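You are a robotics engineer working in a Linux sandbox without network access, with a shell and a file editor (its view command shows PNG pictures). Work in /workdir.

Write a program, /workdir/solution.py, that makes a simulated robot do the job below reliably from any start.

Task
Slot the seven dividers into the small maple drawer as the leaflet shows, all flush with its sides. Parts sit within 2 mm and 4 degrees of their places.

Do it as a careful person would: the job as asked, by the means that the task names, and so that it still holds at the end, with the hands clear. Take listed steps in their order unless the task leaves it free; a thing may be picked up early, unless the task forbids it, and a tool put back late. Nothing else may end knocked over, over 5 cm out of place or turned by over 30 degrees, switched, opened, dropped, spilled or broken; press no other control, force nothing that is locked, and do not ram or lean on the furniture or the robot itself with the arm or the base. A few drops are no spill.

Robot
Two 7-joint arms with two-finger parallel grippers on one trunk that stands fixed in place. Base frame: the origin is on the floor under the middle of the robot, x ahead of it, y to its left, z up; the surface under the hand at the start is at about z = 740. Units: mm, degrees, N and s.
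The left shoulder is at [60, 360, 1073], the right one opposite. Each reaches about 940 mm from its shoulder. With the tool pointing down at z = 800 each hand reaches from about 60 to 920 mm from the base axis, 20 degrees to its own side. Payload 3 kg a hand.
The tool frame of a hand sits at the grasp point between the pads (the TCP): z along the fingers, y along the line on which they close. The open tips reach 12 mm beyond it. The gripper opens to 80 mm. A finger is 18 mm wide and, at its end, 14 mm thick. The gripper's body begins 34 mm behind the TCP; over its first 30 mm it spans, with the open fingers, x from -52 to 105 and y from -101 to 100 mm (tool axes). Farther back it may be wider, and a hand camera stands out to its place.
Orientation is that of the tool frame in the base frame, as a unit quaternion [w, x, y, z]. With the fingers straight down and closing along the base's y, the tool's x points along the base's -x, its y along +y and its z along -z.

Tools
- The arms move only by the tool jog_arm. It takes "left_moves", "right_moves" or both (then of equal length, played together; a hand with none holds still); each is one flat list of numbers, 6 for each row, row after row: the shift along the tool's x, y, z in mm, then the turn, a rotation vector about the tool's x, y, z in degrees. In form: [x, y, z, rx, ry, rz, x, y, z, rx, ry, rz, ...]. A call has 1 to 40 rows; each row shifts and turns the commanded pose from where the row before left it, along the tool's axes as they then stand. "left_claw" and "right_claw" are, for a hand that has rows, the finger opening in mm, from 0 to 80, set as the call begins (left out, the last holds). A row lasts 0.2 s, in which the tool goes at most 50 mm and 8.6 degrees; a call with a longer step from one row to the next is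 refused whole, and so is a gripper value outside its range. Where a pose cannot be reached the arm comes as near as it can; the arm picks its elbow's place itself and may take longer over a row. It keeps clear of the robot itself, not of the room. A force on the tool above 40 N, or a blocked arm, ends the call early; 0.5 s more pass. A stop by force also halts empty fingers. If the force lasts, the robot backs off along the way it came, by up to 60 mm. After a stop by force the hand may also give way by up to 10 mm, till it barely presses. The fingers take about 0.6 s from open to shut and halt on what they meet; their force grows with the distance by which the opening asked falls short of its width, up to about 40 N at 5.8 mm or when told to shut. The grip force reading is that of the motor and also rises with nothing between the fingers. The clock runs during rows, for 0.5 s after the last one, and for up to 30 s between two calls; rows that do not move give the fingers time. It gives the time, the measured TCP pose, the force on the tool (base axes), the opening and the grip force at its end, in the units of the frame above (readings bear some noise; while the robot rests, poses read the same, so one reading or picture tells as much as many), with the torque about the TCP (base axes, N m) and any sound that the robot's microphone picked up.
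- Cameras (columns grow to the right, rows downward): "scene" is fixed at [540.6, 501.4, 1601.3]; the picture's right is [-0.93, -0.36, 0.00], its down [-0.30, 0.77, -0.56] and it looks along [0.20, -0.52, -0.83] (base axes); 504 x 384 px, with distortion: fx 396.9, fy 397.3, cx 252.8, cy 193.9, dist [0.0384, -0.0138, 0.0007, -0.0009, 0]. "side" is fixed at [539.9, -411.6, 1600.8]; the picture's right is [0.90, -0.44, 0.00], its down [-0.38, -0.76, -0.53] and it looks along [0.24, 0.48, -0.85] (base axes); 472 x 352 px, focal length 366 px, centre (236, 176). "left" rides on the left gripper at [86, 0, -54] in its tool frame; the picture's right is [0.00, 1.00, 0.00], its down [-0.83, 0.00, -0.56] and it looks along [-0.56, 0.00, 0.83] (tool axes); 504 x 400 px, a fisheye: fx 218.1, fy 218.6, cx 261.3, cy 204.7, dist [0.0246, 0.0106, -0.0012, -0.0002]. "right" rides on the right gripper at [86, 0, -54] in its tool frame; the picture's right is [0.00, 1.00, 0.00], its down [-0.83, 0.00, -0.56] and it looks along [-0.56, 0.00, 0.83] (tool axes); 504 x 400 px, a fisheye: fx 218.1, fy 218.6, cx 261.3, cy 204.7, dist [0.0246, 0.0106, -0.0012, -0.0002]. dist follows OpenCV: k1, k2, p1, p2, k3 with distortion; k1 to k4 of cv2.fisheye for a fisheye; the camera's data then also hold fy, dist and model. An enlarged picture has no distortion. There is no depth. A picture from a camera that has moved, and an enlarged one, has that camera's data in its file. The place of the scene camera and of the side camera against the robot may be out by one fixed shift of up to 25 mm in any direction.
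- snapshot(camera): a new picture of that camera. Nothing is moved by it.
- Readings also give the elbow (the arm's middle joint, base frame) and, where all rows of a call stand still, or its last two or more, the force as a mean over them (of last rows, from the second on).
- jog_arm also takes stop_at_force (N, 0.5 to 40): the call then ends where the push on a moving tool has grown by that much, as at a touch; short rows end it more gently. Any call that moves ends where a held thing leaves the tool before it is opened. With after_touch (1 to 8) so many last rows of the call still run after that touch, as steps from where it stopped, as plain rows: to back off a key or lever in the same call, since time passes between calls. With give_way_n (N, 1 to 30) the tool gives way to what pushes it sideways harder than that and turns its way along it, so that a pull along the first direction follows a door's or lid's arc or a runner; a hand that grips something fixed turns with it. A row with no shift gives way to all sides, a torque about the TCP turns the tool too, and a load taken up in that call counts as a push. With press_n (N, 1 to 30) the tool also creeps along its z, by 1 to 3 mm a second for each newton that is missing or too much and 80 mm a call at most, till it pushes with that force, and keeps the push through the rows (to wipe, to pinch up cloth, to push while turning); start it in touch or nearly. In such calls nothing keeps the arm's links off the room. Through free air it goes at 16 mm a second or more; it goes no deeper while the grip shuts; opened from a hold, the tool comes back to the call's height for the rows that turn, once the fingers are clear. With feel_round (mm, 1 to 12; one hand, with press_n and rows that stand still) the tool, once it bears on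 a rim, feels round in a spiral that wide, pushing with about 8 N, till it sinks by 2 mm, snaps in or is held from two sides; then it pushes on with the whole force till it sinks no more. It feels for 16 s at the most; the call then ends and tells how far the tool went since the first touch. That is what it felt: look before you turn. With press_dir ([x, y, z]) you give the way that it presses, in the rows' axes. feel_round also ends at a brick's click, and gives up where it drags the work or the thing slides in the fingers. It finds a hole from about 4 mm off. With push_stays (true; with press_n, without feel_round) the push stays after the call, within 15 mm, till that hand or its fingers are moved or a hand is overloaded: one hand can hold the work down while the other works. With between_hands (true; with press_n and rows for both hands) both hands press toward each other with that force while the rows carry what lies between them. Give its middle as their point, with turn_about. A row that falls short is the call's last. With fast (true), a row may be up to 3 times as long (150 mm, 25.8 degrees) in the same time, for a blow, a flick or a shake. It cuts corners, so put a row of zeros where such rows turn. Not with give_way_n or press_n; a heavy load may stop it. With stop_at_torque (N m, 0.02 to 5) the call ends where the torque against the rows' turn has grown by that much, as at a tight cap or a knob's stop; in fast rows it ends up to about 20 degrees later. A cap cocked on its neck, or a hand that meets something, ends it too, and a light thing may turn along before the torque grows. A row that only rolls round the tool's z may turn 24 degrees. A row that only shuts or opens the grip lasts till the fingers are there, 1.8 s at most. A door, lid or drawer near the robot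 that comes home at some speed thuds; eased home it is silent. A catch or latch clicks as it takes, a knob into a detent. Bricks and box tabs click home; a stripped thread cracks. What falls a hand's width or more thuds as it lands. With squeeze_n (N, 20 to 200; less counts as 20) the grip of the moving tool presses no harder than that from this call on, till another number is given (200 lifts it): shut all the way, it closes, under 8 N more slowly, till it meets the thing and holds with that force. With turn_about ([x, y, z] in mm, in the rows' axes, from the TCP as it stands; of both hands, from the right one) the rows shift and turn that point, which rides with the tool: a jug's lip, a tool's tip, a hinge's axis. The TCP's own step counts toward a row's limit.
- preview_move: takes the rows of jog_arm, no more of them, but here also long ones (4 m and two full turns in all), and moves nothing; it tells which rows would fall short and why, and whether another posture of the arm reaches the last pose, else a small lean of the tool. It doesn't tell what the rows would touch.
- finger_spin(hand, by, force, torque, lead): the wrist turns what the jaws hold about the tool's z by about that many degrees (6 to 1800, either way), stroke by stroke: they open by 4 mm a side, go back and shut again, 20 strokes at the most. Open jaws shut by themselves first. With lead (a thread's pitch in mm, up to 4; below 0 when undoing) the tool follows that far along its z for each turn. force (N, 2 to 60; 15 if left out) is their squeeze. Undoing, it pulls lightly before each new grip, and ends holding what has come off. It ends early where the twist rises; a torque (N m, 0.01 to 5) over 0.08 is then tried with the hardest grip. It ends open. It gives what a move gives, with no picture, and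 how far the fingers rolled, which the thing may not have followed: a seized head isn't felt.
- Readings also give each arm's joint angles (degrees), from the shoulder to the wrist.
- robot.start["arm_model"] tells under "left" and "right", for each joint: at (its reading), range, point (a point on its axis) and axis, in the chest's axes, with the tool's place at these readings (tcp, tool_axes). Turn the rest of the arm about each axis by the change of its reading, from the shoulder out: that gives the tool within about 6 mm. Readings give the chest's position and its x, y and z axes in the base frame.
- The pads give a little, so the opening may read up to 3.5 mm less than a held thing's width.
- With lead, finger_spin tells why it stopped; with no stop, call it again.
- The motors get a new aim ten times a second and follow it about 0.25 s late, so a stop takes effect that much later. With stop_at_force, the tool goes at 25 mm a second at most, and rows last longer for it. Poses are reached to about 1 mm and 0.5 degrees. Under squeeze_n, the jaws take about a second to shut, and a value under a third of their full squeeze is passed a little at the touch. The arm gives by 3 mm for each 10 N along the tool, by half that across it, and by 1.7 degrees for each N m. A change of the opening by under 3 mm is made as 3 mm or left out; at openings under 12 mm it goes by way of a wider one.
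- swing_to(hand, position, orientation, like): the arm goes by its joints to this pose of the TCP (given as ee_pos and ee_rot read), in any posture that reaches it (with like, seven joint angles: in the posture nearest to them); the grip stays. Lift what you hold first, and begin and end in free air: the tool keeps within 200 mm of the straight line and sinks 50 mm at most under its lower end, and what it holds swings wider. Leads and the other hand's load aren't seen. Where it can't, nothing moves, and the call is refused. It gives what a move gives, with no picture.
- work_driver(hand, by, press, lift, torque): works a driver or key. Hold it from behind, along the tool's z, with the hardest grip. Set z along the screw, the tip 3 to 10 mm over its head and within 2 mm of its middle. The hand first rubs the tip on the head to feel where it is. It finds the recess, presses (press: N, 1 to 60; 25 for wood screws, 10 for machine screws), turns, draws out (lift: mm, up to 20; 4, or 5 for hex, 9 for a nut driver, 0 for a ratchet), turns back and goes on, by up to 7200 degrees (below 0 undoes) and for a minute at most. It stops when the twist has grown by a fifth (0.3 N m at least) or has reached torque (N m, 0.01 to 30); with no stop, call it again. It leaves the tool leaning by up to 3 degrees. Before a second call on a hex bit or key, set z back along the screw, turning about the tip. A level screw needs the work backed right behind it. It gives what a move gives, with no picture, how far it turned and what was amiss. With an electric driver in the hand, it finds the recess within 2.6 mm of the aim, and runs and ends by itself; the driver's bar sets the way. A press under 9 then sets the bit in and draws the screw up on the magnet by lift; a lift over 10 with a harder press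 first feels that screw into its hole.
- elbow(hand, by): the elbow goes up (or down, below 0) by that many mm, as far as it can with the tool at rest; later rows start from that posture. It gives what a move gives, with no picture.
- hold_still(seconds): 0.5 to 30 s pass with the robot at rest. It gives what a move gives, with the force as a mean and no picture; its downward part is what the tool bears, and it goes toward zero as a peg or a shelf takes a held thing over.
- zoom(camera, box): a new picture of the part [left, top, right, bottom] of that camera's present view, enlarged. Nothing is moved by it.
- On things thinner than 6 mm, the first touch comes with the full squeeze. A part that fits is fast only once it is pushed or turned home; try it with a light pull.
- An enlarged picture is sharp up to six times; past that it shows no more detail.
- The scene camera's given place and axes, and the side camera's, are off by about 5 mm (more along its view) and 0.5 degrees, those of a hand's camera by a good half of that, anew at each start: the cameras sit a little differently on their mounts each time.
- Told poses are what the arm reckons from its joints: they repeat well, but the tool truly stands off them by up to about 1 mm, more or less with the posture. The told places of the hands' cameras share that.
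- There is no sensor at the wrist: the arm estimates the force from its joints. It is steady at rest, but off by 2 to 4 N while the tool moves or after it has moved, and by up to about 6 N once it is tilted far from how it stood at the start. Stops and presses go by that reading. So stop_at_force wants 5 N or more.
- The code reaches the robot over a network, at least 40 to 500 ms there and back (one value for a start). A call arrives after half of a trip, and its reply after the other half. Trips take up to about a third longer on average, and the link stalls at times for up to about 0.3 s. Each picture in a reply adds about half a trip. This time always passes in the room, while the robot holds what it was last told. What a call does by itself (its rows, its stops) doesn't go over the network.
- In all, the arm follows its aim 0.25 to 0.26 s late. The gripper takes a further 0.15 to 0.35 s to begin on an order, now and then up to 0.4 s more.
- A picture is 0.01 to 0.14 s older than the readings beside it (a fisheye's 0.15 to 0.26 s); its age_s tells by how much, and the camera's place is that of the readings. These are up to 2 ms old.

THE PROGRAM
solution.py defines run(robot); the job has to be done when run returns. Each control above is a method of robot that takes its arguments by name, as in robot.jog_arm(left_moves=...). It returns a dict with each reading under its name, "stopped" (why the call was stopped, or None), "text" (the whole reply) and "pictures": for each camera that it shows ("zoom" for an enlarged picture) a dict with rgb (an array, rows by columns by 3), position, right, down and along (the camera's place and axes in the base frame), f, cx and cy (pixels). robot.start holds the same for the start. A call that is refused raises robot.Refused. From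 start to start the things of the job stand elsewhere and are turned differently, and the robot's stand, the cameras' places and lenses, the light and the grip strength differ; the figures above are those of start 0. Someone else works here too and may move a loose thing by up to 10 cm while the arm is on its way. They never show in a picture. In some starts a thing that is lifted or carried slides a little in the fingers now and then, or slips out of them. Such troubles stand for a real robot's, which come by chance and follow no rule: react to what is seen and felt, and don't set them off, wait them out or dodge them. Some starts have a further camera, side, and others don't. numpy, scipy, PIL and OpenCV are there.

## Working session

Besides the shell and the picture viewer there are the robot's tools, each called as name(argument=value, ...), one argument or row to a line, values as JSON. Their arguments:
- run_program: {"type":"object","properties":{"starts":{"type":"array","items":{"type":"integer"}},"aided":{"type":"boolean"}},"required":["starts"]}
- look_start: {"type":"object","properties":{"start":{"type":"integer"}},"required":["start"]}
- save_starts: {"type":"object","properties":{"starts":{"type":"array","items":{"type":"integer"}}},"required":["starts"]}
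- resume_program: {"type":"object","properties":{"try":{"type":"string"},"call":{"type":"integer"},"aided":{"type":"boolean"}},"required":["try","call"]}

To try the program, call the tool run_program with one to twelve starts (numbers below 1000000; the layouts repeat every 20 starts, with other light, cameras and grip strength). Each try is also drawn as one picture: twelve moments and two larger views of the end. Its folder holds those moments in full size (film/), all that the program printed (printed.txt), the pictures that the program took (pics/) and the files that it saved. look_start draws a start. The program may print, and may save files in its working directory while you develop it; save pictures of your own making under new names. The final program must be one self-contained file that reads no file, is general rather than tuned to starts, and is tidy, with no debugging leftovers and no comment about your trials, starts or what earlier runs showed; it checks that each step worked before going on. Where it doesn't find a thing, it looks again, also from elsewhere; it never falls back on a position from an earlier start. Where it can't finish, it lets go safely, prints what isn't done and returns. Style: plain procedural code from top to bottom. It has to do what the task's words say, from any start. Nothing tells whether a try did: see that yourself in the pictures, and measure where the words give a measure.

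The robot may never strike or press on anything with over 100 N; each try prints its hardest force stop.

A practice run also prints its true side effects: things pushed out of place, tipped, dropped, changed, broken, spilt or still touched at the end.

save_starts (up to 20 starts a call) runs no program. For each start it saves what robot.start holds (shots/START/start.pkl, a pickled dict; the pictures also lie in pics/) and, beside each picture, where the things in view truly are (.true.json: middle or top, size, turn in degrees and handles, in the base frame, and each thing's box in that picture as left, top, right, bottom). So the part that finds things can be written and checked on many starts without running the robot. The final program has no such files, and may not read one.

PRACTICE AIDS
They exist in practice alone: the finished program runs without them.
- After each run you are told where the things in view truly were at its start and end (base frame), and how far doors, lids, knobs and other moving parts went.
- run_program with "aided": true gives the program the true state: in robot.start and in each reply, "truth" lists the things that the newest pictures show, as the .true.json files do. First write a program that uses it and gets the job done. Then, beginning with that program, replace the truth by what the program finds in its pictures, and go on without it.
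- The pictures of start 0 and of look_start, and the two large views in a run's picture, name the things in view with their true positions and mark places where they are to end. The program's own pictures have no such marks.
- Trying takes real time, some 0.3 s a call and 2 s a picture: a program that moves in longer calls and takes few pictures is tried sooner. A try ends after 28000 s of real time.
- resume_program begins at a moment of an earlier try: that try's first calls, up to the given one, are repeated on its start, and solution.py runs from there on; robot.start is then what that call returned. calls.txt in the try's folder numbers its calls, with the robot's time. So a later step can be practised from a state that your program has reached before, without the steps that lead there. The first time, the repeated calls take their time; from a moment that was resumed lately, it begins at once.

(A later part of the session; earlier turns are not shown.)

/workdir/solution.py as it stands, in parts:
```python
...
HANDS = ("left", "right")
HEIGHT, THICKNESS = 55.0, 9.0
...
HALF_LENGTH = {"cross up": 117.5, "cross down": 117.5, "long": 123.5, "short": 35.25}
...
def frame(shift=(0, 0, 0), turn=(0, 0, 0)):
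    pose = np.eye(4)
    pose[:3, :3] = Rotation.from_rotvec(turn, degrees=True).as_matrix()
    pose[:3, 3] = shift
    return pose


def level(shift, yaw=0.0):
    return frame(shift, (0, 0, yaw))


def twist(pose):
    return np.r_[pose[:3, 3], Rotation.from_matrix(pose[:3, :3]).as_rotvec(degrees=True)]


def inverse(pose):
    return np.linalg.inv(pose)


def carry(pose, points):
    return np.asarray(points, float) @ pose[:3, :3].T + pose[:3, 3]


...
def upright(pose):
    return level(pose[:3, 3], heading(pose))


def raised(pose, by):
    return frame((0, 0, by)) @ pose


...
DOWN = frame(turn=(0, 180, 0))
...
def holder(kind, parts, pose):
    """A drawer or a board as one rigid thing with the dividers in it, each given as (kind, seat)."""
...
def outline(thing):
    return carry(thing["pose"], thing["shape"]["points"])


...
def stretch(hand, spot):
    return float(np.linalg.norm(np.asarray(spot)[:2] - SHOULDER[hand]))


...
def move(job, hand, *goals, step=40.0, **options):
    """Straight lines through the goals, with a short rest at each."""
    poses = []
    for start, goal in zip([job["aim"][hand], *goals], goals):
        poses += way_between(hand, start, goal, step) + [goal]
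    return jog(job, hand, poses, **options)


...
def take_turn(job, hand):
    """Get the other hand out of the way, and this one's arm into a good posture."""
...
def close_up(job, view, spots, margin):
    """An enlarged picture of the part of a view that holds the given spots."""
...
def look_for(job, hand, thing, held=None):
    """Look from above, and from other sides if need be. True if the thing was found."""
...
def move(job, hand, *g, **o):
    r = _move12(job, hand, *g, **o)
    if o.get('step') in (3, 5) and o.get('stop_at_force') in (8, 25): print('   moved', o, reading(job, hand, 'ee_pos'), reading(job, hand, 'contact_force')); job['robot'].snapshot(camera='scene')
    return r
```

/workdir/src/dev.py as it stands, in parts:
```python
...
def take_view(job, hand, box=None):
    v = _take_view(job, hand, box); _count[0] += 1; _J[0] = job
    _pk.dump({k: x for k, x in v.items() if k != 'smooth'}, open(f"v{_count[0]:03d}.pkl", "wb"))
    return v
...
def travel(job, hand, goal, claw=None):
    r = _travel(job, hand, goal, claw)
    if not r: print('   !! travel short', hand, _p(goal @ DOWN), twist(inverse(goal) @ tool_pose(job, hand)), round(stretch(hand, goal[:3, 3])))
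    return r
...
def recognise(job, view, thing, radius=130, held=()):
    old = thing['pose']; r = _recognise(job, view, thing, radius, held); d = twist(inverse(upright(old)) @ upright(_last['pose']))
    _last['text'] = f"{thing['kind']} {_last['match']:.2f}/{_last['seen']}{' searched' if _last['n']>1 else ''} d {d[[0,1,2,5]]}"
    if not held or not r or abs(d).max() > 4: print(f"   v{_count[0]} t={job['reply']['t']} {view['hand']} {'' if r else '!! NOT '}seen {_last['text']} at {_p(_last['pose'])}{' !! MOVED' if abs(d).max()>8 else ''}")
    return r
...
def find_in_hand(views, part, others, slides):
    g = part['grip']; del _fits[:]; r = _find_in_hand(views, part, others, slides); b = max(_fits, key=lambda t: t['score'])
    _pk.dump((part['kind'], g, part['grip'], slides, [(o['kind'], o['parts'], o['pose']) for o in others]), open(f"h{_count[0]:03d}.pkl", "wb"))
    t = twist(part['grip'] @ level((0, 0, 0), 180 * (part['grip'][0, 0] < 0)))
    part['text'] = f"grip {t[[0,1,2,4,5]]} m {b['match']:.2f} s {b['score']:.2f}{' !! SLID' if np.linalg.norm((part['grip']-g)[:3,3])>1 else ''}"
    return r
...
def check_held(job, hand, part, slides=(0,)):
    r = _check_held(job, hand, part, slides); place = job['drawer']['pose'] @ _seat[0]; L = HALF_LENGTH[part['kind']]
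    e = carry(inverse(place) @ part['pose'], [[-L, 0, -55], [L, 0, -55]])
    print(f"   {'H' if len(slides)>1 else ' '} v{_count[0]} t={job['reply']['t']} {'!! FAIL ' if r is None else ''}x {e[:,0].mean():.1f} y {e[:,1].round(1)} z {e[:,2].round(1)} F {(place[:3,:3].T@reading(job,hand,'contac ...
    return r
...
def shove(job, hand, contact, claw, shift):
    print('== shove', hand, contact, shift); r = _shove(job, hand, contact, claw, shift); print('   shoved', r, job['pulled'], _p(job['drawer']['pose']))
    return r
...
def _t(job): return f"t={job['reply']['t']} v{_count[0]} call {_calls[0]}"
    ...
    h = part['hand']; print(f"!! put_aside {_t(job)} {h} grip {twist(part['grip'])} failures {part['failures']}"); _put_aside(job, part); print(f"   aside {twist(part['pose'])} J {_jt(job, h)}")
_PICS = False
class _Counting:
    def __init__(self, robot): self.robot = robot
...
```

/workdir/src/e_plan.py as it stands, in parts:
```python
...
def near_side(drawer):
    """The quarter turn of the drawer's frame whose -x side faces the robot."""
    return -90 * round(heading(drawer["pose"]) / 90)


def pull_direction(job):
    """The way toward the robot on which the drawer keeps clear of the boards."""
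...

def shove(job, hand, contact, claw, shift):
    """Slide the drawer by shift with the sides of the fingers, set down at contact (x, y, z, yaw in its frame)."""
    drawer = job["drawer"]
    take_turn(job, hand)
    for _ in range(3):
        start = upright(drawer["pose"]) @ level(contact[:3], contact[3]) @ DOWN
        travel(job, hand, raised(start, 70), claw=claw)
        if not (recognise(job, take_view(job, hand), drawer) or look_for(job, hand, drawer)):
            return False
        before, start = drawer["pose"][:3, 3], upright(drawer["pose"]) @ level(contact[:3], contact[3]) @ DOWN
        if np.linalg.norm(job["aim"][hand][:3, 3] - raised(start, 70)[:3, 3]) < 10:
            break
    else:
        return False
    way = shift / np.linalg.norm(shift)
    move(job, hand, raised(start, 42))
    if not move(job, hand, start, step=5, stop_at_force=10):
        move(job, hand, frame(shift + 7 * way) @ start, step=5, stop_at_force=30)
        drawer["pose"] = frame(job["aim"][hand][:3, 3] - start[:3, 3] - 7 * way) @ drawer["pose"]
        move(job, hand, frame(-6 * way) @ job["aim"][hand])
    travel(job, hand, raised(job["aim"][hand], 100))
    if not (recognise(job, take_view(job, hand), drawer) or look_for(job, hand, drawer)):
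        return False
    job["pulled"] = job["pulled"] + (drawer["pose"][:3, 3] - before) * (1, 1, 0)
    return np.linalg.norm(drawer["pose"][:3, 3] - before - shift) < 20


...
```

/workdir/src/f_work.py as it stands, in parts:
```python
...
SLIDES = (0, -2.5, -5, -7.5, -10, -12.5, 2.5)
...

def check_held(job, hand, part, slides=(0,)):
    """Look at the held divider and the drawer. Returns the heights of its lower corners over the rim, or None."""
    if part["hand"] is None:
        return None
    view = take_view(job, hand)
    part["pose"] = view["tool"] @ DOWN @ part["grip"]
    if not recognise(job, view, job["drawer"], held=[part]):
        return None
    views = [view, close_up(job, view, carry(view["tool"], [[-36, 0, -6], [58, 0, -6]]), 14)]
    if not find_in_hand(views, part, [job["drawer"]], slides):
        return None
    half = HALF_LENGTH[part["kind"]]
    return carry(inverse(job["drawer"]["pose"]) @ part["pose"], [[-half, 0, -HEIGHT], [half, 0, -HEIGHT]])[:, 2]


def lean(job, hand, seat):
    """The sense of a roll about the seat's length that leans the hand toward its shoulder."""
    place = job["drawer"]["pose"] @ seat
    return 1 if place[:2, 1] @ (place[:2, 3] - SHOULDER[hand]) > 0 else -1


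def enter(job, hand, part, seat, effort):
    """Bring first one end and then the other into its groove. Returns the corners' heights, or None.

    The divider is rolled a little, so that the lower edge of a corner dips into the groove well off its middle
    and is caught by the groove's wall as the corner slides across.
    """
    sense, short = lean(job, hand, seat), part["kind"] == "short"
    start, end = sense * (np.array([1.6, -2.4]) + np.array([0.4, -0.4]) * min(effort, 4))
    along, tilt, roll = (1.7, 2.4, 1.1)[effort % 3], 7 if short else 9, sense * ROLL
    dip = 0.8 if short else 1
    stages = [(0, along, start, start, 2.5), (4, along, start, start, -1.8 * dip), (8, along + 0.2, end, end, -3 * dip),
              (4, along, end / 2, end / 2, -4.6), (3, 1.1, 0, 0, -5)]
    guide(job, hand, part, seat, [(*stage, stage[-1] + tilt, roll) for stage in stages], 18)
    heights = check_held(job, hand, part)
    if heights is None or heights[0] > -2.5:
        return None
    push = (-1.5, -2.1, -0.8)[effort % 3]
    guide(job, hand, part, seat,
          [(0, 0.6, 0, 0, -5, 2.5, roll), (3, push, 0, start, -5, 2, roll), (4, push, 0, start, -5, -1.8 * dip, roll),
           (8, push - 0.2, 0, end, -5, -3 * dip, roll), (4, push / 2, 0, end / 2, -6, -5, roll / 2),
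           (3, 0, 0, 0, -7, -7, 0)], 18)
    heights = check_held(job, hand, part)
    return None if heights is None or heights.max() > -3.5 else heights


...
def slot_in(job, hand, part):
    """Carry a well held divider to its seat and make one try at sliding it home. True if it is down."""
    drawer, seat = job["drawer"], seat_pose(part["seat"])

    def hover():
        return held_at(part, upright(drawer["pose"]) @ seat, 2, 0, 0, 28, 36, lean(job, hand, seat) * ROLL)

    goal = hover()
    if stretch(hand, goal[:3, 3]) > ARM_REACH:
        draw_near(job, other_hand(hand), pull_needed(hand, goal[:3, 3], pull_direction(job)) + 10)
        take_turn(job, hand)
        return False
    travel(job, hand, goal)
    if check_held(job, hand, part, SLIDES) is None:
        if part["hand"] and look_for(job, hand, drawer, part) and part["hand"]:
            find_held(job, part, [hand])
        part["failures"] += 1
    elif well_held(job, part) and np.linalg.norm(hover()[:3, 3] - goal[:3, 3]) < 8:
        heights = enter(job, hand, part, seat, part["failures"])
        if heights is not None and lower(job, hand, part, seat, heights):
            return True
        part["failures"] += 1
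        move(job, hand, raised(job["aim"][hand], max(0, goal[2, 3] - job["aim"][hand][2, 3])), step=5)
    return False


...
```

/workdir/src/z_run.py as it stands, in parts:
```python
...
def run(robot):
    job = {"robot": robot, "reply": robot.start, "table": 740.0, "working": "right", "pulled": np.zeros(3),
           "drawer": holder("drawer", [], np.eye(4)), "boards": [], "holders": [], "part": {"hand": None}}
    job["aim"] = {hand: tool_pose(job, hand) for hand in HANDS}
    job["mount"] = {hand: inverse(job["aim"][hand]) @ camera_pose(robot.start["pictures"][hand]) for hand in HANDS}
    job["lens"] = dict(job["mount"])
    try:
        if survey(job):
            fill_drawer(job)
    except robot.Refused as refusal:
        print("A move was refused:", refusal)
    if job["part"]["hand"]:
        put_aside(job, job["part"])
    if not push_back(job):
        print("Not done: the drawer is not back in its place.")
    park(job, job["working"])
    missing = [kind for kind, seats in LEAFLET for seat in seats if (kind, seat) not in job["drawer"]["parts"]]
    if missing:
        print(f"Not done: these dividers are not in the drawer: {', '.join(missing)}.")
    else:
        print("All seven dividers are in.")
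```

resume_program(
  try="016_start27",
  call=164,
)

```text
start 27: the program ran to its end; ended at 468 s after 61 calls; force stops 0; side effects: none; picture: runs/026_start27/film.png
truly, at the start (base frame, mm): small maple drawer middle [681.0, 166.0, 782.0], turned -94.0 degrees; cross divider middle [695.0, 360.0, 773.0], turned 0.0 degrees; long divider middle [695.0, 415.0, 773.0], turned 0.0 degrees; long divider middle [696.0, -115.0, 773.0], turned -3.0 degrees; cross divider middle [699.0, -61.0, 773.0], turned -3.0 degrees; short divider middle [635.0, 470.0, 773.0], turned 0.0 degrees; short divider middle [634.0, -167.0, 773.0], turned -3.0 degrees; short divider middle [754.0, -173.0, 773.0], turned -3.0 degrees; left divider board middle [695.0, 415.0, 751.0], turned -90.0 degrees; right divider board middle [696.0, -115.0, 751.0], turned -93.0 degrees
truly, at the end (base frame, mm): small maple drawer middle [627.0, 169.0, 782.0], turned -94.0 degrees; cross divider middle [699.0, 164.0, 775.0], turned -94.0 degrees; long divider middle [652.0, 212.0, 775.0], turned -4.0 degrees; long divider middle [646.0, 123.0, 775.0], turned -4.0 degrees; cross divider middle [598.0, 171.0, 775.0], turned -94.0 degrees; short divider middle [635.0, 470.0, 773.0], turned 0.0 degrees; short divider middle [634.0, -168.0, 773.0], turned -3.0 degrees; short divider middle [754.0, -173.0, 773.0], turned -3.0 degrees; left divider board middle [695.0, 415.0, 751.0], turned -90.0 degrees
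ine, as far along as t F [-1.1  0.2  1.7] w 0.0 at [636.3  -4.6 764.2]
   moved {'step': 3, 'stop_at_force': 8} [636.3  -4.6 764.2] [-1.1  0.2  1.7]
   moved {'step': 5, 'stop_at_force': 25} [398.3   7.4 764.1] [2.5 1.2 8.6]
!! search t=346.5 v0 call 7 left cross down last [480.56  37.39 743.35   3.36 127.68 123.45]
   find_fallen (np.float64(0.65), 1071) [('drawer', np.float64(0.74), 5463), ('left board', np.float64(0.79), 941), ('right board', np.float64(0.83), 2219)]
   found True t=367.6 v5 call 18 [485.05  35.91 743.75 -90.11   2.98  -3.29] seated False rel seat [-142.23  103.58  -58.95  -69.78   69.38  -69.13]
   choice ('left', 'w 55.0 open 69.0 cost 24 hold at [-78.  -11.  -27.5] z [ 0.  1. -0.] x [-1.  0. -0.]', 'passes', 1)
   closed t=387.3 v5 call 24 left w 55.0 open 69.0 cost 24 hold at [-78.  -11.  -27.5] z [ 0.  1. -0.] x [-1.  0. -0.] reads 54.2 F [-1.   0.8  0.9] J [25, 30, 16, 136, -28, 17, 61]
   moved {'step': 5, 'stop_at_force': 25} [404.9  14.1 816.7] [-1.4  0.1 -0.7]
!! hand_over t=393.7 v5 call 27 left
   find_held t=405.5 v7 call 32 m 0.78/275 change [-0.16 -1.14 -0.17  0.72 -0.02  0.12]
   closed t=414.4 v7 call 36 right w 9.0 open 28 cost 0 hold at [  0.   0. -10.] z [-0.  0. -1.] x [ 1. -0. -0.] reads 8.8 F [ 1.  -1.7 -0.6] J [28, 12, -5, 114, 51, 66, -28]
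   handed True right t=424.6 v7 call 40 J [-45, -29, 28, 151, 16, 56, -29] [28, 12, -5, 114, 51, 66, -28]
   H v9 t=429.2 x 2.1 y [ 0.4 -0.9] z [29.  36.8] F [ 0.3 -0.4 -1.4] | grip [ 0.96  0.67 11.01 -0.02 -0.11] m 0.94 s 0.70 !! SLID | drawer 0.82/1286 d [-1.3   0.95 -0.52  0.16] | miss [ 0.   0.4  0.6 -0.  -0.   0.1]
     v11 t=437.5 x 0.9 y [-0.   0.4] z [-4.7  2.2] F [-0.1 -0.1 -0.4] | grip [ 0.81  0.69 11.12  0.4  -0.03] m 0.95 s 0.82 | drawer 0.82/1072 d [-0.03  0.19  0.46 -0.03] | miss [-0.7  0.3  0.3  0.   0.  -0.1]
     v13 t=443.6 x 0.2 y [0.4 0.8] z [-7.9 -6.4] F [-4.6  2.5 -0. ] | grip [ 0.6   0.68 11.19  0.01 -0.13] m 0.93 s 0.79 | drawer 0.80/1070 d [ 0.23 -0.28  0.08  0.01] | miss [ 0.2  0.4  0.1 -0.   0.1 -0.3]
     v15 t=454.4 x -0.2 y [-0.1  0.1] z [-54.6 -54.9] F [-2.6  1.   1.8] | grip [ 0.43  0.66 11.28 -0.09 -0.03] m 0.97 s 0.92 | drawer 0.83/475 d [-0.22 -0.29 -0.13  0.07] | miss [ 0.3  0.  -1.9 -0.1 -0.  -0. ]
   seat-check t=461.7 v17 call 59 cross down m 0.87 s 0.59 n 278 d [-0.14 -0.03 -0.15 -0.03 -0.15 -0.02] drawer drawer 0.77/1112 d [0.34 0.38 0.12 0.06]
RESULT True
Not done: these dividers are not in the drawer: cross down, short, short, short.
```

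```bash
cd /workdir && grep -n 'def choose_drag\|leading_end_first' src/h_recover.py && python - <<'E'
def sub(f, a, b, n=1):
    s = open('src/' + f).read()
    assert s.count(a) == n, (f, a, s.count(a))
    open('src/' + f, 'w').write(s.replace(a, b))
s = open('src/e_plan.py').read()
a = s.index('def shove')
new = '''def see_drawer(job, hand):
    return recognise(job, take_view(job, hand), job["drawer"]) or look_for(job, hand, job["drawer"])


def shove(job, hand, contact, claw, shift):
    """Slide the drawer by shift with the sides of the fingers, set down at contact (x, y, z, yaw in its frame).

    Nothing is done if the drawer is no longer where it was when the shift was planned.
    """
    drawer, at_wall, way = job["drawer"], level(contact[:3], contact[3]) @ DOWN, shift / np.linalg.norm(shift)
    take_turn(job, hand)
    travel(job, hand, raised(upright(drawer["pose"]) @ at_wall, 70), claw=claw)
    if not see_drawer(job, hand):
        return
    start = upright(drawer["pose"]) @ at_wall
    if np.linalg.norm(job["aim"][hand][:3, 3] - raised(start, 70)[:3, 3]) > 10:
        return
    job.setdefault("home", drawer["pose"][:3, 3])
    move(job, hand, raised(start, 42))
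    if not move(job, hand, start, step=5, stop_at_force=10):
        move(job, hand, frame(shift + 7 * way) @ start, step=5, stop_at_force=30)
        drawer["pose"] = frame(job["aim"][hand][:3, 3] - start[:3, 3] - 7 * way) @ drawer["pose"]
        move(job, hand, frame(-6 * way) @ job["aim"][hand])
    travel(job, hand, raised(job["aim"][hand], 100))
    see_drawer(job, hand)


def nearer_hand(job):
    return min(HANDS, key=lambda hand: stretch(hand, job["drawer"]["pose"][:3, 3]))


def draw_near(job, hand, distance):
    """Pull the drawer toward the robot with the shut fingers inside its near wall, in line with its weight."""
    turn = near_side(job["drawer"]) % 360
    contact = {0: (-103, 0), 90: (-25, -97), 180: (103, 0), 270: (-25, 97)}[turn]
    shove(job, hand, (*contact, -3, turn), 0, pull_direction(job) * distance)


def push_back(job):
    """Push the drawer to just short of where it stood, with the open fingers outside its near wall. True if there."""
    for tries_left in range(4, -1, -1):
        here, turn = job["drawer"]["pose"][:3, 3], near_side(job["drawer"]) % 360
        back = (job.get("home", here) - here) * (1, 1, 0)
        distance = np.linalg.norm(back)
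        if distance < 30 or back[0] < distance / 2 or not tries_left:
            return distance < 45
        contact = {0: (-192, 0, 14), 90: (-25, -143, -3), 180: (149, 0, -3), 270: (-25, 143, -3)}[turn]
        shove(job, nearer_hand(job), (*contact, turn), 46, back * (distance - 12) / distance)
'''
open('src/e_plan.py', 'w').write(s[:a] + new)
sub('z_run.py', '''"working": "right", "pulled": np.zeros(3),
           "drawer": holder("drawer", [], np.eye(4)), "boards": [], "holders": [], "part": {"hand": None}}''',
 '''"working": "right", "part": {"hand": None},
           "drawer": holder("drawer", [], np.eye(4)), "boards": [], "holders": []}''')
s = open('src/f_work.py').read()
a, b = s.index('def check_held'), s.index('def lean')
new = '''def check_held(job, hand, part, slides=(0,)):
    """Look where the drawer is and how the divider sits in the hand. True if both were seen."""
    if part["hand"] is None:
        return False
    view = take_view(job, hand)
    part["pose"] = view["tool"] @ DOWN @ part["grip"]
    if not recognise(job, view, job["drawer"], held=[part]):
        return False
    views = [view, close_up(job, view, carry(view["tool"], [[-36, 0, -6], [58, 0, -6]]), 14)]
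    return find_in_hand(views, part, [job["drawer"]], slides)


def corner_heights(job, hand, part, seat):
    """How high the held divider's lower corners are over the rim; None if it isn't seen in line with its seat."""
    if not check_held(job, hand, part):
        return None
    half = HALF_LENGTH[part["kind"]]
    ends = np.array([[-half, 0, -HEIGHT], [half, 0, -HEIGHT]])
    corners = carry(inverse(job["drawer"]["pose"] @ seat) @ part["pose"], ends)
    return corners[:, 2] if abs(corners - ends)[:, :2].max() < 10 else None


'''
open('src/f_work.py', 'w').write(s[:a] + new + s[b:])
sub('f_work.py', 'heights = check_held(job, hand, part)', 'heights = corner_heights(job, hand, part, seat)', 3)
sub('f_work.py', 'if check_held(job, hand, part, SLIDES) is None:', 'if not check_held(job, hand, part, SLIDES):')
sub('dev.py', "'!! FAIL ' if r is None else ''", "'' if r else '!! FAIL '")
sub('dev.py', "print('   shoved', r, job['pulled'], ", "print('   shoved', job.get('home'), ")
sub('dev.py', "_PICS = False\n", '''_choose_drag0 = choose_drag
def choose_drag(job, part):
    r = _choose_drag0(job, part); print('!! drag', _t(job), r and (r[0], twist(r[1] @ DOWN), r[2]), 'from', outline(part).mean(0)); return r
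_PICS = False
''')
E
./build.sh final; python lint.py | grep -v 'unused local'; awk 'length>120' solution.py; grep -n pulled src/[a-z]_*.py src/dev.py src/x11.py; ./build.sh src/x11.py
```

```text
158:def choose_drag(job, part):
169:        leading_end_first = sorted(options, key=lambda option: option[0] - option[2][:3, 3] @ shift / 500)
171:        for _, hand, tool in leading_end_first:
1545 solution.py
unused {'divider_shape'}
long lines []
1715 solution.py
```

run_program(
  starts=[112,113,114,115,116,117,118,119,120,121,122,128],
)

```text
start 112: the program ran to its end; ended at 497 s after 234 calls; force stops 0; side effects: none; picture: runs/027_start112/film.png
truly, at the start (base frame, mm): small maple drawer middle [689.0, 85.0, 782.0], turned 94.0 degrees; cross divider middle [696.0, 315.0, 773.0], turned 6.0 degrees; long divider middle [691.0, 370.0, 773.0], turned 6.0 degrees; long divider middle [695.0, -165.0, 773.0], turned 0.0 degrees; cross divider middle [695.0, -110.0, 773.0], turned 0.0 degrees; short divider middle [625.0, 418.0, 773.0], turned 6.0 degrees; short divider middle [635.0, -220.0, 773.0], turned 0.0 degrees; short divider middle [755.0, -220.0, 773.0], turned 0.0 degrees; right divider board middle [695.0, -165.0, 751.0], turned -90.0 degrees; left divider board middle [691.0, 370.0, 751.0], turned -84.0 degrees
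truly, at the end (base frame, mm): small maple drawer middle [677.0, 84.0, 782.0], turned 94.0 degrees; cross divider middle [605.0, 79.0, 775.0], turned -86.0 degrees; long divider middle [653.0, 128.0, 775.0], turned -176.0 degrees; long divider middle [659.0, 38.0, 775.0], turned -176.0 degrees; cross divider middle [707.0, 86.0, 775.0], turned 94.0 degrees; short divider middle [650.0, 164.0, 775.0], turned -86.0 degrees; short divider middle [662.0, 0.0, 775.0], turned 94.0 degrees; short divider middle [568.0, 77.0, 775.0], turned 4.0 degrees; left divider board middle [690.0, 370.0, 751.0], turned -84.0 degrees
#############################################################################################################################################################################################################################################################################################################################################################################################################################################################################################################################################################################################################################################################################################################################################################################################################################################################################################################################################################################################################################################################################################################################################################################################################################################################################################################################################################################################################################################################################################################################################################################################################################################################################################################################################################################################################################################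########################################################################################################################################################################################################################################################################################################################################################################################################################################################################################################################################################################################################################################################################################
stats {'enter': 5, 'entered': 5, 'search': 2} real 630 cpu 55

start 113: the program ran to its end; ended at 722 s after 340 calls; force stops 0; side effects: none; picture: runs/027_start113/film.png
truly, at the start (base frame, mm): small maple drawer middle [642.0, 119.0, 782.0], turned -91.0 degrees; cross divider middle [630.0, 319.0, 773.0], turned 0.0 degrees; long divider middle [630.0, 374.0, 773.0], turned 0.0 degrees; long divider middle [633.0, -156.0, 773.0], turned -2.0 degrees; cross divider middle [635.0, -101.0, 773.0], turned -2.0 degrees; short divider middle [570.0, 429.0, 773.0], turned 0.0 degrees; short divider middle [572.0, -209.0, 773.0], turned -2.0 degrees; short divider middle [692.0, -212.0, 773.0], turned -2.0 degrees; right divider board middle [633.0, -156.0, 751.0], turned -92.0 degrees; left divider board middle [630.0, 374.0, 751.0], turned -90.0 degrees; drawer leaflet middle [927.0, 79.0, 873.0], turned -90.0 degrees
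truly, at the end (base frame, mm): 
###########################################################################################################################################################################################################################################################################################################################################################################################################################################################################################################################################################################################################################################################################################################################################################################################################################################################################################################################################################################################################################################################################################################################################################################################################################################################################################################################################################################################################################################################################################################################################################################################################################################################################################################################################################################################################################################################################################################################################################################################################################################################################################################################################################################################################################################################################################################################################################################################################################################################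##########################################################################
stats {'enter': 7, 'entered': 7, 'search': 5} real 876 cpu 95

start 114: the program ran to its end; ended at 654 s after 324 calls; force stops 0; side effects: none; picture: runs/027_start114/film.png
truly, at the start (base frame, mm): small maple drawer middle [794.0, 33.0, 782.0], turned -86.0 degrees; cross divider middle [791.0, 255.0, 773.0], turned 0.0 degrees; long divider middle [792.0, 310.0, 773.0], turned 0.0 degrees; long divider middle [795.0, -215.0, 773.0], turned 0.0 degrees; cross divider middle [795.0, -160.0, 773.0], turned 0.0 degrees; short divider middle [732.0, 365.0, 773.0], turned 0.0 degrees; short divider middle [735.0, -270.0, 773.0], turned 0.0 degrees; short divider middle [855.0, -270.0, 773.0], turned 0.0 degrees; right divider board middle [795.0, -215.0, 751.0], turned -90.0 degrees; left divider board middle [792.0, 310.0, 751.0], turned -90.0 degrees
truly, at the end (base frame, mm): small maple drawer middle [780.0, 29.0, 782.0], turned -86.0 degrees; cross divider middle [852.0, 33.0, 775.0], turned 94.0 degrees; long divider middle [798.0, 75.0, 775.0], turned 4.0 degrees; long divider middle [804.0, -15.0, 775.0], turned 4.0 degrees; cross divider middle [751.0, 27.0, 775.0], turned 94.0 degrees; short divider middle [796.0, 113.0, 775.0], turned -86.0 degrees; short divider middle [889.0, 36.0, 775.0], turned 4.0 degrees; short divider middle [807.0, -52.0, 775.0], turned 94.0 degrees
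################################################################################################################################################################################################################################################################################################################################################################################################################################################################################################################################################################################################################################################################################################################################################################################################################################################################################################################################################################################################################################################################################################################################################################################################################################################################################################################################################################################################################################################################################################################################################################################################################################################################################################################################################################################################################################################################################################################################################################################################################################################################################################################################################################################################################################################################################################################################################################################################################################################################################################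#####################################
stats {'enter': 7, 'entered': 7, 'search': 3} real 838 cpu 78

start 115: the program ran to its end; ended at 584 s after 264 calls; force stops 0; side effects: none; picture: runs/027_start115/film.png
truly, at the start (base frame, mm): small maple drawer middle [591.0, 99.0, 782.0], turned -92.0 degrees; cross divider middle [581.0, 311.0, 773.0], turned -4.0 degrees; long divider middle [585.0, 366.0, 773.0], turned -4.0 degrees; long divider middle [590.0, -163.0, 773.0], turned 0.0 degrees; cross divider middle [590.0, -108.0, 773.0], turned 0.0 degrees; short divider middle [529.0, 425.0, 773.0], turned -4.0 degrees; short divider middle [530.0, -218.0, 773.0], turned 0.0 degrees; short divider middle [650.0, -218.0, 773.0], turned 0.0 degrees; right divider board middle [590.0, -163.0, 751.0], turned -90.0 degrees; left divider board middle [585.0, 366.0, 751.0], turned -94.0 degrees
truly, at the end (base frame, mm): small maple drawer middle [591.0, 100.0, 782.0], turned -92.0 degrees; cross divider middle [663.0, 97.0, 775.0], turned -92.0 degrees; long divider middle [614.0, 144.0, 775.0], turned -2.0 degrees; long divider middle [611.0, 54.0, 775.0], turned -2.0 degrees; cross divider middle [561.0, 101.0, 775.0], turned 88.0 degrees; short divider middle [570.0, 267.0, 757.0], turned -4.0 degrees; short divider middle [615.0, 181.0, 775.0], turned -92.0 degrees; short divider middle [609.0, 16.0, 775.0], turned 88.0 degrees; left divider board middle [585.0, 366.0, 751.0], turned -94.0 degrees; right divider board middle [590.0, -163.0, 751.0], turned -90.0 degrees
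################################################################################################################################################################################################################################################################################################################################################################################################################################################################################################################################################################################################################################################################################################################################################################################################################################################################################################################################################################################################################################################################################################################################################################################################################################################################################################################################################################################################################################################################################################################################################################################################################################################################################################################################################################################################################################################################################################################################################################################################################################################################################################################################################################################################################################################################################################################################################################################################################################################################################################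#####################################
stats {'enter': 6, 'entered': 6, 'search': 2} real 744 cpu 77

start 116: the program ran to its end; ended at 348 s after 163 calls; force stops 0; side effects: none; picture: runs/027_start116/film.png
truly, at the start (base frame, mm): small maple drawer middle [583.0, 146.0, 782.0], turned -84.0 degrees; cross divider middle [595.0, 360.0, 773.0], turned 0.0 degrees; long divider middle [595.0, 415.0, 773.0], turned 0.0 degrees; long divider middle [592.0, -111.0, 773.0], turned 0.0 degrees; cross divider middle [591.0, -56.0, 773.0], turned 0.0 degrees; short divider middle [535.0, 470.0, 773.0], turned 0.0 degrees; short divider middle [532.0, -166.0, 773.0], turned 0.0 degrees; short divider middle [652.0, -165.0, 773.0], turned 0.0 degrees; left divider board middle [595.0, 415.0, 751.0], turned -90.0 degrees; right divider board middle [592.0, -111.0, 751.0], turned -90.0 degrees; drawer leaflet middle [873.0, 107.0, 873.0], turned -89.0 degrees
truly, at the end (base frame, mm): small maple drawer middle [581.0, 145.0, 782.0], turned -84.0 degrees; cross divider middle [653.0, 153.0, 775.0], turned -84.0 degrees; long divider middle [598.0, 192.0, 775.0], turned 6.0 degrees; long divider middle [607.0, 103.0, 775.0], turned 6.0 degrees; cross divider middle [551.0, 142.0, 775.0], turned -84.0 degrees; short divider middle [535.0, 470.0, 773.0], turned 0.0 degrees; short divider middle [593.0, -41.0, 766.0], turned 70.0 degrees; short divider middle [652.0, -165.0, 773.0], turned 0.0 degrees; left divider board middle [595.0, 415.0, 751.0], turned -90.0 degrees
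################################################################################################################################################################################################################################################################################################################################################################################################################################################################################################################################################################################################################################################################################################################################################################################################################################################################################################################################################################################################################################################################################################################################################################################################################################################################################################################################################################################################################################################################################################################################################################################################################################################################################################################################################################################################################################################################################################################################################################################################################################################################################################################################################################################################################################################################################################################################################################################################################################################################################################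#####################################
stats {'enter': 4, 'entered': 4, 'search': 1} real 500 cpu 50

start 117: the program ran to its end; ended at 703 s after 326 calls; force stops 0; side effects: none; picture: runs/027_start117/film.png
truly, at the start (base frame, mm): small maple drawer middle [739.0, 87.0, 782.0], turned -94.0 degrees; cross divider middle [723.0, 289.0, 773.0], turned -2.0 degrees; long divider middle [725.0, 344.0, 773.0], turned -2.0 degrees; long divider middle [745.0, -165.0, 773.0], turned 0.0 degrees; cross divider middle [745.0, -110.0, 773.0], turned 0.0 degrees; short divider middle [666.0, 401.0, 773.0], turned -2.0 degrees; short divider middle [685.0, -220.0, 773.0], turned 0.0 degrees; short divider middle [805.0, -220.0, 773.0], turned 0.0 degrees; right divider board middle [745.0, -165.0, 751.0], turned -90.0 degrees; left divider board middle [725.0, 344.0, 751.0], turned -92.0 degrees
truly, at the end (base frame, mm): small maple drawer middle [726.0, 86.0, 782.0], turned -95.0 degrees; cross divider middle [798.0, 80.0, 775.0], turned -95.0 degrees; long divider middle [751.0, 129.0, 775.0], turned -5.0 degrees; long divider middle [743.0, 40.0, 775.0], turned -5.0 degrees; cross divider middle [696.0, 89.0, 775.0], turned 85.0 degrees; short divider middle [754.0, 167.0, 775.0], turned -95.0 degrees; short divider middle [835.0, 77.0, 775.0], turned -5.0 degrees; short divider middle [740.0, 2.0, 775.0], turned 85.0 degrees; left divider board middle [725.0, 345.0, 751.0], turned -92.0 degrees
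################################################################################################################################################################################################################################################################################################################################################################################################################################################################################################################################################################################################################################################################################################################################################################################################################################################################################################################################################################################################################################################################################################################################################################################################################################################################################################################################################################################################################################################################################################################################################################################################################################################################################################################################################################################################################################################################################################################################################################################################################################################################################################################################################################################################################################################################################################################################################################################################################################################################################################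#####################################
stats {'enter': 7, 'entered': 7, 'search': 3} real 872 cpu 80

start 118: the program ran to its end; ended at 664 s after 316 calls; force stops 0; side effects: none; picture: runs/027_start118/film.png
truly, at the start (base frame, mm): small maple drawer middle [605.0, 115.0, 782.0], turned -89.0 degrees; cross divider middle [595.0, 310.0, 773.0], turned 0.0 degrees; long divider middle [595.0, 365.0, 773.0], turned 0.0 degrees; long divider middle [579.0, -160.0, 773.0], turned 3.0 degrees; cross divider middle [576.0, -105.0, 773.0], turned 3.0 degrees; short divider middle [535.0, 420.0, 773.0], turned 0.0 degrees; short divider middle [522.0, -219.0, 773.0], turned 3.0 degrees; short divider middle [642.0, -211.0, 773.0], turned 3.0 degrees; right divider board middle [579.0, -160.0, 751.0], turned -87.0 degrees; left divider board middle [595.0, 365.0, 751.0], turned -90.0 degrees; drawer leaflet middle [873.0, 100.0, 873.0], turned -90.0 degrees
truly, at the end (base frame, mm): small maple drawer middle [604.0, 116.0, 782.0], turned -89.0 degrees; cross divider middle [676.0, 117.0, 775.0], turned -89.0 degrees; long divider middle [625.0, 161.0, 775.0], turned 1.0 degrees; long divider middle [626.0, 71.0, 775.0], turned 1.0 degrees; cross divider middle [574.0, 115.0, 775.0], turned 91.0 degrees; short divider middle [713.0, 117.0, 775.0], turned 1.0 degrees; short divider middle [624.0, 198.0, 775.0], turned -89.0 degrees; short divider middle [627.0, 33.0, 775.0], turned 91.0 degrees; left divider board middle [595.0, 363.0, 751.0], turned -90.0 degrees; right divider board middle [579.0, -162.0, 751.0], turned -87.0 degrees
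################################################################################################################################################################################################################################################################################################################################################################################################################################################################################################################################################################################################################################################################################################################################################################################################################################################################################################################################################################################################################################################################################################################################################################################################################################################################################################################################################################################################################################################################################################################################################################################################################################################################################################################################################################################################################################################################################################################################################################################################################################################################################################################################################################################################################################################################################################################################################################################################################################################################################################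#####################################
stats {'enter': 7, 'entered': 7, 'search': 4} real 812 cpu 78

start 119: the program ran to its end; ended at 598 s after 302 calls; force stops 0; side effects: none; picture: runs/027_start119/film.png
truly, at the start (base frame, mm): small maple drawer middle [603.0, -11.0, 782.0], turned -89.0 degrees; cross divider middle [571.0, 201.0, 773.0], turned -7.0 degrees; long divider middle [578.0, 256.0, 773.0], turned -7.0 degrees; long divider middle [595.0, -265.0, 773.0], turned 0.0 degrees; cross divider middle [595.0, -210.0, 773.0], turned 0.0 degrees; short divider middle [525.0, 318.0, 773.0], turned -7.0 degrees; short divider middle [535.0, -320.0, 773.0], turned 0.0 degrees; short divider middle [655.0, -320.0, 773.0], turned 0.0 degrees; left divider board middle [578.0, 256.0, 751.0], turned -97.0 degrees; right divider board middle [595.0, -265.0, 751.0], turned -90.0 degrees; drawer leaflet middle [873.0, 0.0, 873.0], turned -90.0 degrees
truly, at the end (base frame, mm): small maple drawer middle [601.0, -12.0, 782.0], turned -89.0 degrees; cross divider middle [673.0, -10.0, 775.0], turned 91.0 degrees; long divider middle [622.0, 34.0, 775.0], turned 1.0 degrees; long divider middle [624.0, -56.0, 776.0], turned 1.0 degrees; cross divider middle [572.0, -12.0, 775.0], turned 91.0 degrees; short divider middle [621.0, 71.0, 775.0], turned -89.0 degrees; short divider middle [711.0, -9.0, 775.0], turned 1.0 degrees; short divider middle [625.0, -93.0, 775.0], turned 91.0 degrees; left divider board middle [578.0, 256.0, 751.0], turned -97.0 degrees; right divider board middle [595.0, -264.0, 751.0], turned -90.0 degrees
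################################################################################################################################################################################################################################################################################################################################################################################################################################################################################################################################################################################################################################################################################################################################################################################################################################################################################################################################################################################################################################################################################################################################################################################################################################################################################################################################################################################################################################################################################################################################################################################################################################################################################################################################################################################################################################################################################################################################################################################################################################################################################################################################################################################################################################################################################################################################################################################################################################################################################################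#####################################
stats {'enter': 6, 'entered': 6, 'search': 4} real 762 cpu 80

start 120: the program ran to its end; ended at 852 s after 393 calls; force stops 1, the hardest at 40 N; side effects: none; picture: runs/027_start120/film.png
truly, at the start (base frame, mm): small maple drawer middle [800.0, 38.0, 782.0], turned -88.0 degrees; cross divider middle [783.0, 245.0, 773.0], turned -4.0 degrees; long divider middle [788.0, 300.0, 773.0], turned -4.0 degrees; long divider middle [795.0, -213.0, 773.0], turned -2.0 degrees; cross divider middle [797.0, -158.0, 773.0], turned -2.0 degrees; short divider middle [732.0, 359.0, 773.0], turned -4.0 degrees; short divider middle [733.0, -265.0, 773.0], turned -2.0 degrees; short divider middle [853.0, -270.0, 773.0], turned -2.0 degrees; left divider board middle [788.0, 300.0, 751.0], turned -94.0 degrees; right divider board middle [795.0, -213.0, 751.0], turned -92.0 degrees
truly, at the end (base frame, mm): small maple drawer middle [786.0, 36.0, 782.0], turned -89.0 degrees; cross divider middle [858.0, 37.0, 775.0], turned -89.0 degrees; long divider middle [806.0, 81.0, 775.0], turned 1.0 degrees; long divider middle [808.0, -9.0, 775.0], turned 1.0 degrees; cross divider middle [756.0, 35.0, 775.0], turned 91.0 degrees; short divider middle [806.0, 118.0, 775.0], turned 91.0 degrees; short divider middle [896.0, 38.0, 775.0], turned 1.0 degrees; short divider middle [809.0, -46.0, 775.0], turned 91.0 degrees
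################################################################################################################################################################################################################################################################################################################################################################################################################################################################################################################################################################################################################################################################################################################################################################################################################################################################################################################################################################################################################################################################################################################################################################################################################################################################################################################################################################################################################################################################################################################################################################################################################################################################################################################################################################################################################################################################################################################################################################################################################################################################################################################################################################################################################################################################################################################################################################################################################################################################################################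###################################
stats {'enter': 11, 'entered': 7, 'search': 4} real 1006 cpu 93

start 121: the program ran to its end; ended at 449 s after 213 calls; force stops 0; side effects: none; picture: runs/027_start121/film.png
truly, at the start (base frame, mm): small maple drawer middle [587.0, -71.0, 782.0], turned -91.0 degrees; cross divider middle [569.0, 157.0, 773.0], turned -10.0 degrees; long divider middle [578.0, 211.0, 773.0], turned -10.0 degrees; long divider middle [595.0, -315.0, 773.0], turned 0.0 degrees; cross divider middle [595.0, -260.0, 773.0], turned 0.0 degrees; short divider middle [529.0, 275.0, 773.0], turned -10.0 degrees; short divider middle [535.0, -370.0, 773.0], turned 0.0 degrees; short divider middle [655.0, -370.0, 773.0], turned 0.0 degrees; right divider board middle [595.0, -315.0, 751.0], turned -90.0 degrees; left divider board middle [578.0, 211.0, 751.0], turned -100.0 degrees
truly, at the end (base frame, mm): small maple drawer middle [584.0, -73.0, 782.0], turned -91.0 degrees; cross divider middle [657.0, -74.0, 775.0], turned -91.0 degrees; long divider middle [606.0, -28.0, 775.0], turned -1.0 degrees; long divider middle [605.0, -118.0, 775.0], turned -1.0 degrees; cross divider middle [555.0, -73.0, 776.0], turned 89.0 degrees; short divider middle [607.0, 10.0, 775.0], turned -91.0 degrees; short divider middle [535.0, -369.0, 773.0], turned 0.0 degrees; short divider middle [622.0, -222.0, 761.0], turned -1.0 degrees; right divider board middle [595.0, -314.0, 751.0], turned -90.0 degrees; left divider board middle [578.0, 211.0, 751.0], turned -100.0 degrees
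################################################################################################################################################################################################################################################################################################################################################################################################################################################################################################################################################################################################################################################################################################################################################################################################################################################################################################################################################################################################################################################################################################################################################################################################################################################################################################################################################################################################################################################################################################################################################################################################################################################################################################################################################################################################################################################################################################################################################################################################################################################################################################################################################################################################################################################################################################################################################################################################################################################################################################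#####################################
stats {'enter': 5, 'entered': 5, 'search': 2} real 605 cpu 62

start 122: the program ran to its end; ended at 827 s after 367 calls; force stops 0; side effects: none; picture: runs/027_start122/film.png
truly, at the start (base frame, mm): small maple drawer middle [681.0, -29.0, 782.0], turned -90.0 degrees; cross divider middle [695.0, 160.0, 773.0], turned 0.0 degrees; long divider middle [695.0, 215.0, 773.0], turned 0.0 degrees; long divider middle [685.0, -288.0, 773.0], turned -2.0 degrees; cross divider middle [687.0, -233.0, 773.0], turned -2.0 degrees; short divider middle [635.0, 270.0, 773.0], turned 0.0 degrees; short divider middle [623.0, -341.0, 773.0], turned -2.0 degrees; short divider middle [743.0, -346.0, 773.0], turned -2.0 degrees; right divider board middle [685.0, -288.0, 751.0], turned -92.0 degrees; left divider board middle [695.0, 215.0, 751.0], turned -90.0 degrees
truly, at the end (base frame, mm): small maple drawer middle [667.0, -29.0, 782.0], turned -90.0 degrees; cross divider middle [739.0, -30.0, 775.0], turned -90.0 degrees; long divider middle [689.0, 16.0, 775.0], turned 0.0 degrees; long divider middle [688.0, -74.0, 775.0], turned 0.0 degrees; cross divider middle [637.0, -29.0, 775.0], turned 90.0 degrees; short divider middle [689.0, 53.0, 775.0], turned -90.0 degrees; short divider middle [777.0, -30.0, 775.0], turned 0.0 degrees; short divider middle [688.0, -112.0, 775.0], turned 89.0 degrees; right divider board middle [685.0, -291.0, 751.0], turned -91.0 degrees
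################################################################################################################################################################################################################################################################################################################################################################################################################################################################################################################################################################################################################################################################################################################################################################################################################################################################################################################################################################################################################################################################################################################################################################################################################################################################################################################################################################################################################################################################################################################################################################################################################################################################################################################################################################################################################################################################################################################################################################################################################################################################################################################################################################################################################################################################################################################################################################################################################################################################################################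####################################
stats {'enter': 7, 'entered': 7, 'search': 4} real 965 cpu 108

start 128: the program ran to its end; ended at 696 s after 324 calls; force stops 0; side effects: none; picture: runs/027_start128/film.png
truly, at the start (base frame, mm): small maple drawer middle [751.0, -41.0, 782.0], turned -177.0 degrees; cross divider middle [795.0, 160.0, 773.0], turned 0.0 degrees; long divider middle [795.0, 215.0, 773.0], turned 0.0 degrees; long divider middle [781.0, -307.0, 773.0], turned 0.0 degrees; cross divider middle [782.0, -252.0, 773.0], turned 0.0 degrees; short divider middle [735.0, 270.0, 773.0], turned 0.0 degrees; short divider middle [721.0, -361.0, 773.0], turned 0.0 degrees; short divider middle [841.0, -362.0, 773.0], turned 0.0 degrees; left divider board middle [795.0, 215.0, 751.0], turned -90.0 degrees; right divider board middle [781.0, -307.0, 751.0], turned -90.0 degrees
truly, at the end (base frame, mm): small maple drawer middle [738.0, -42.0, 782.0], turned -178.0 degrees; cross divider middle [739.0, -115.0, 775.0], turned 1.0 degrees; long divider middle [783.0, -63.0, 775.0], turned -88.0 degrees; long divider middle [693.0, -65.0, 775.0], turned -88.0 degrees; cross divider middle [737.0, -13.0, 775.0], turned 2.0 degrees; short divider middle [656.0, -66.0, 775.0], turned 1.0 degrees; short divider middle [820.0, -61.0, 775.0], turned -178.0 degrees; short divider middle [740.0, -152.0, 775.0], turned 91.0 degrees
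################################################################################################################################################################################################################################################################################################################################################################################################################################################################################################################################################################################################################################################################################################################################################################################################################################################################################################################################################################################################################################################################################################################################################################################################################################################################################################################################################################################################################################################################################################################################################################################################################################################################################################################################################################################################################################################################################################################################################################################################################################################################################################################################################################################################################################################################################################################################################################################################################################################################################################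#####################################
stats {'enter': 7, 'entered': 7, 'search': 3} real 848 cpu 71
```

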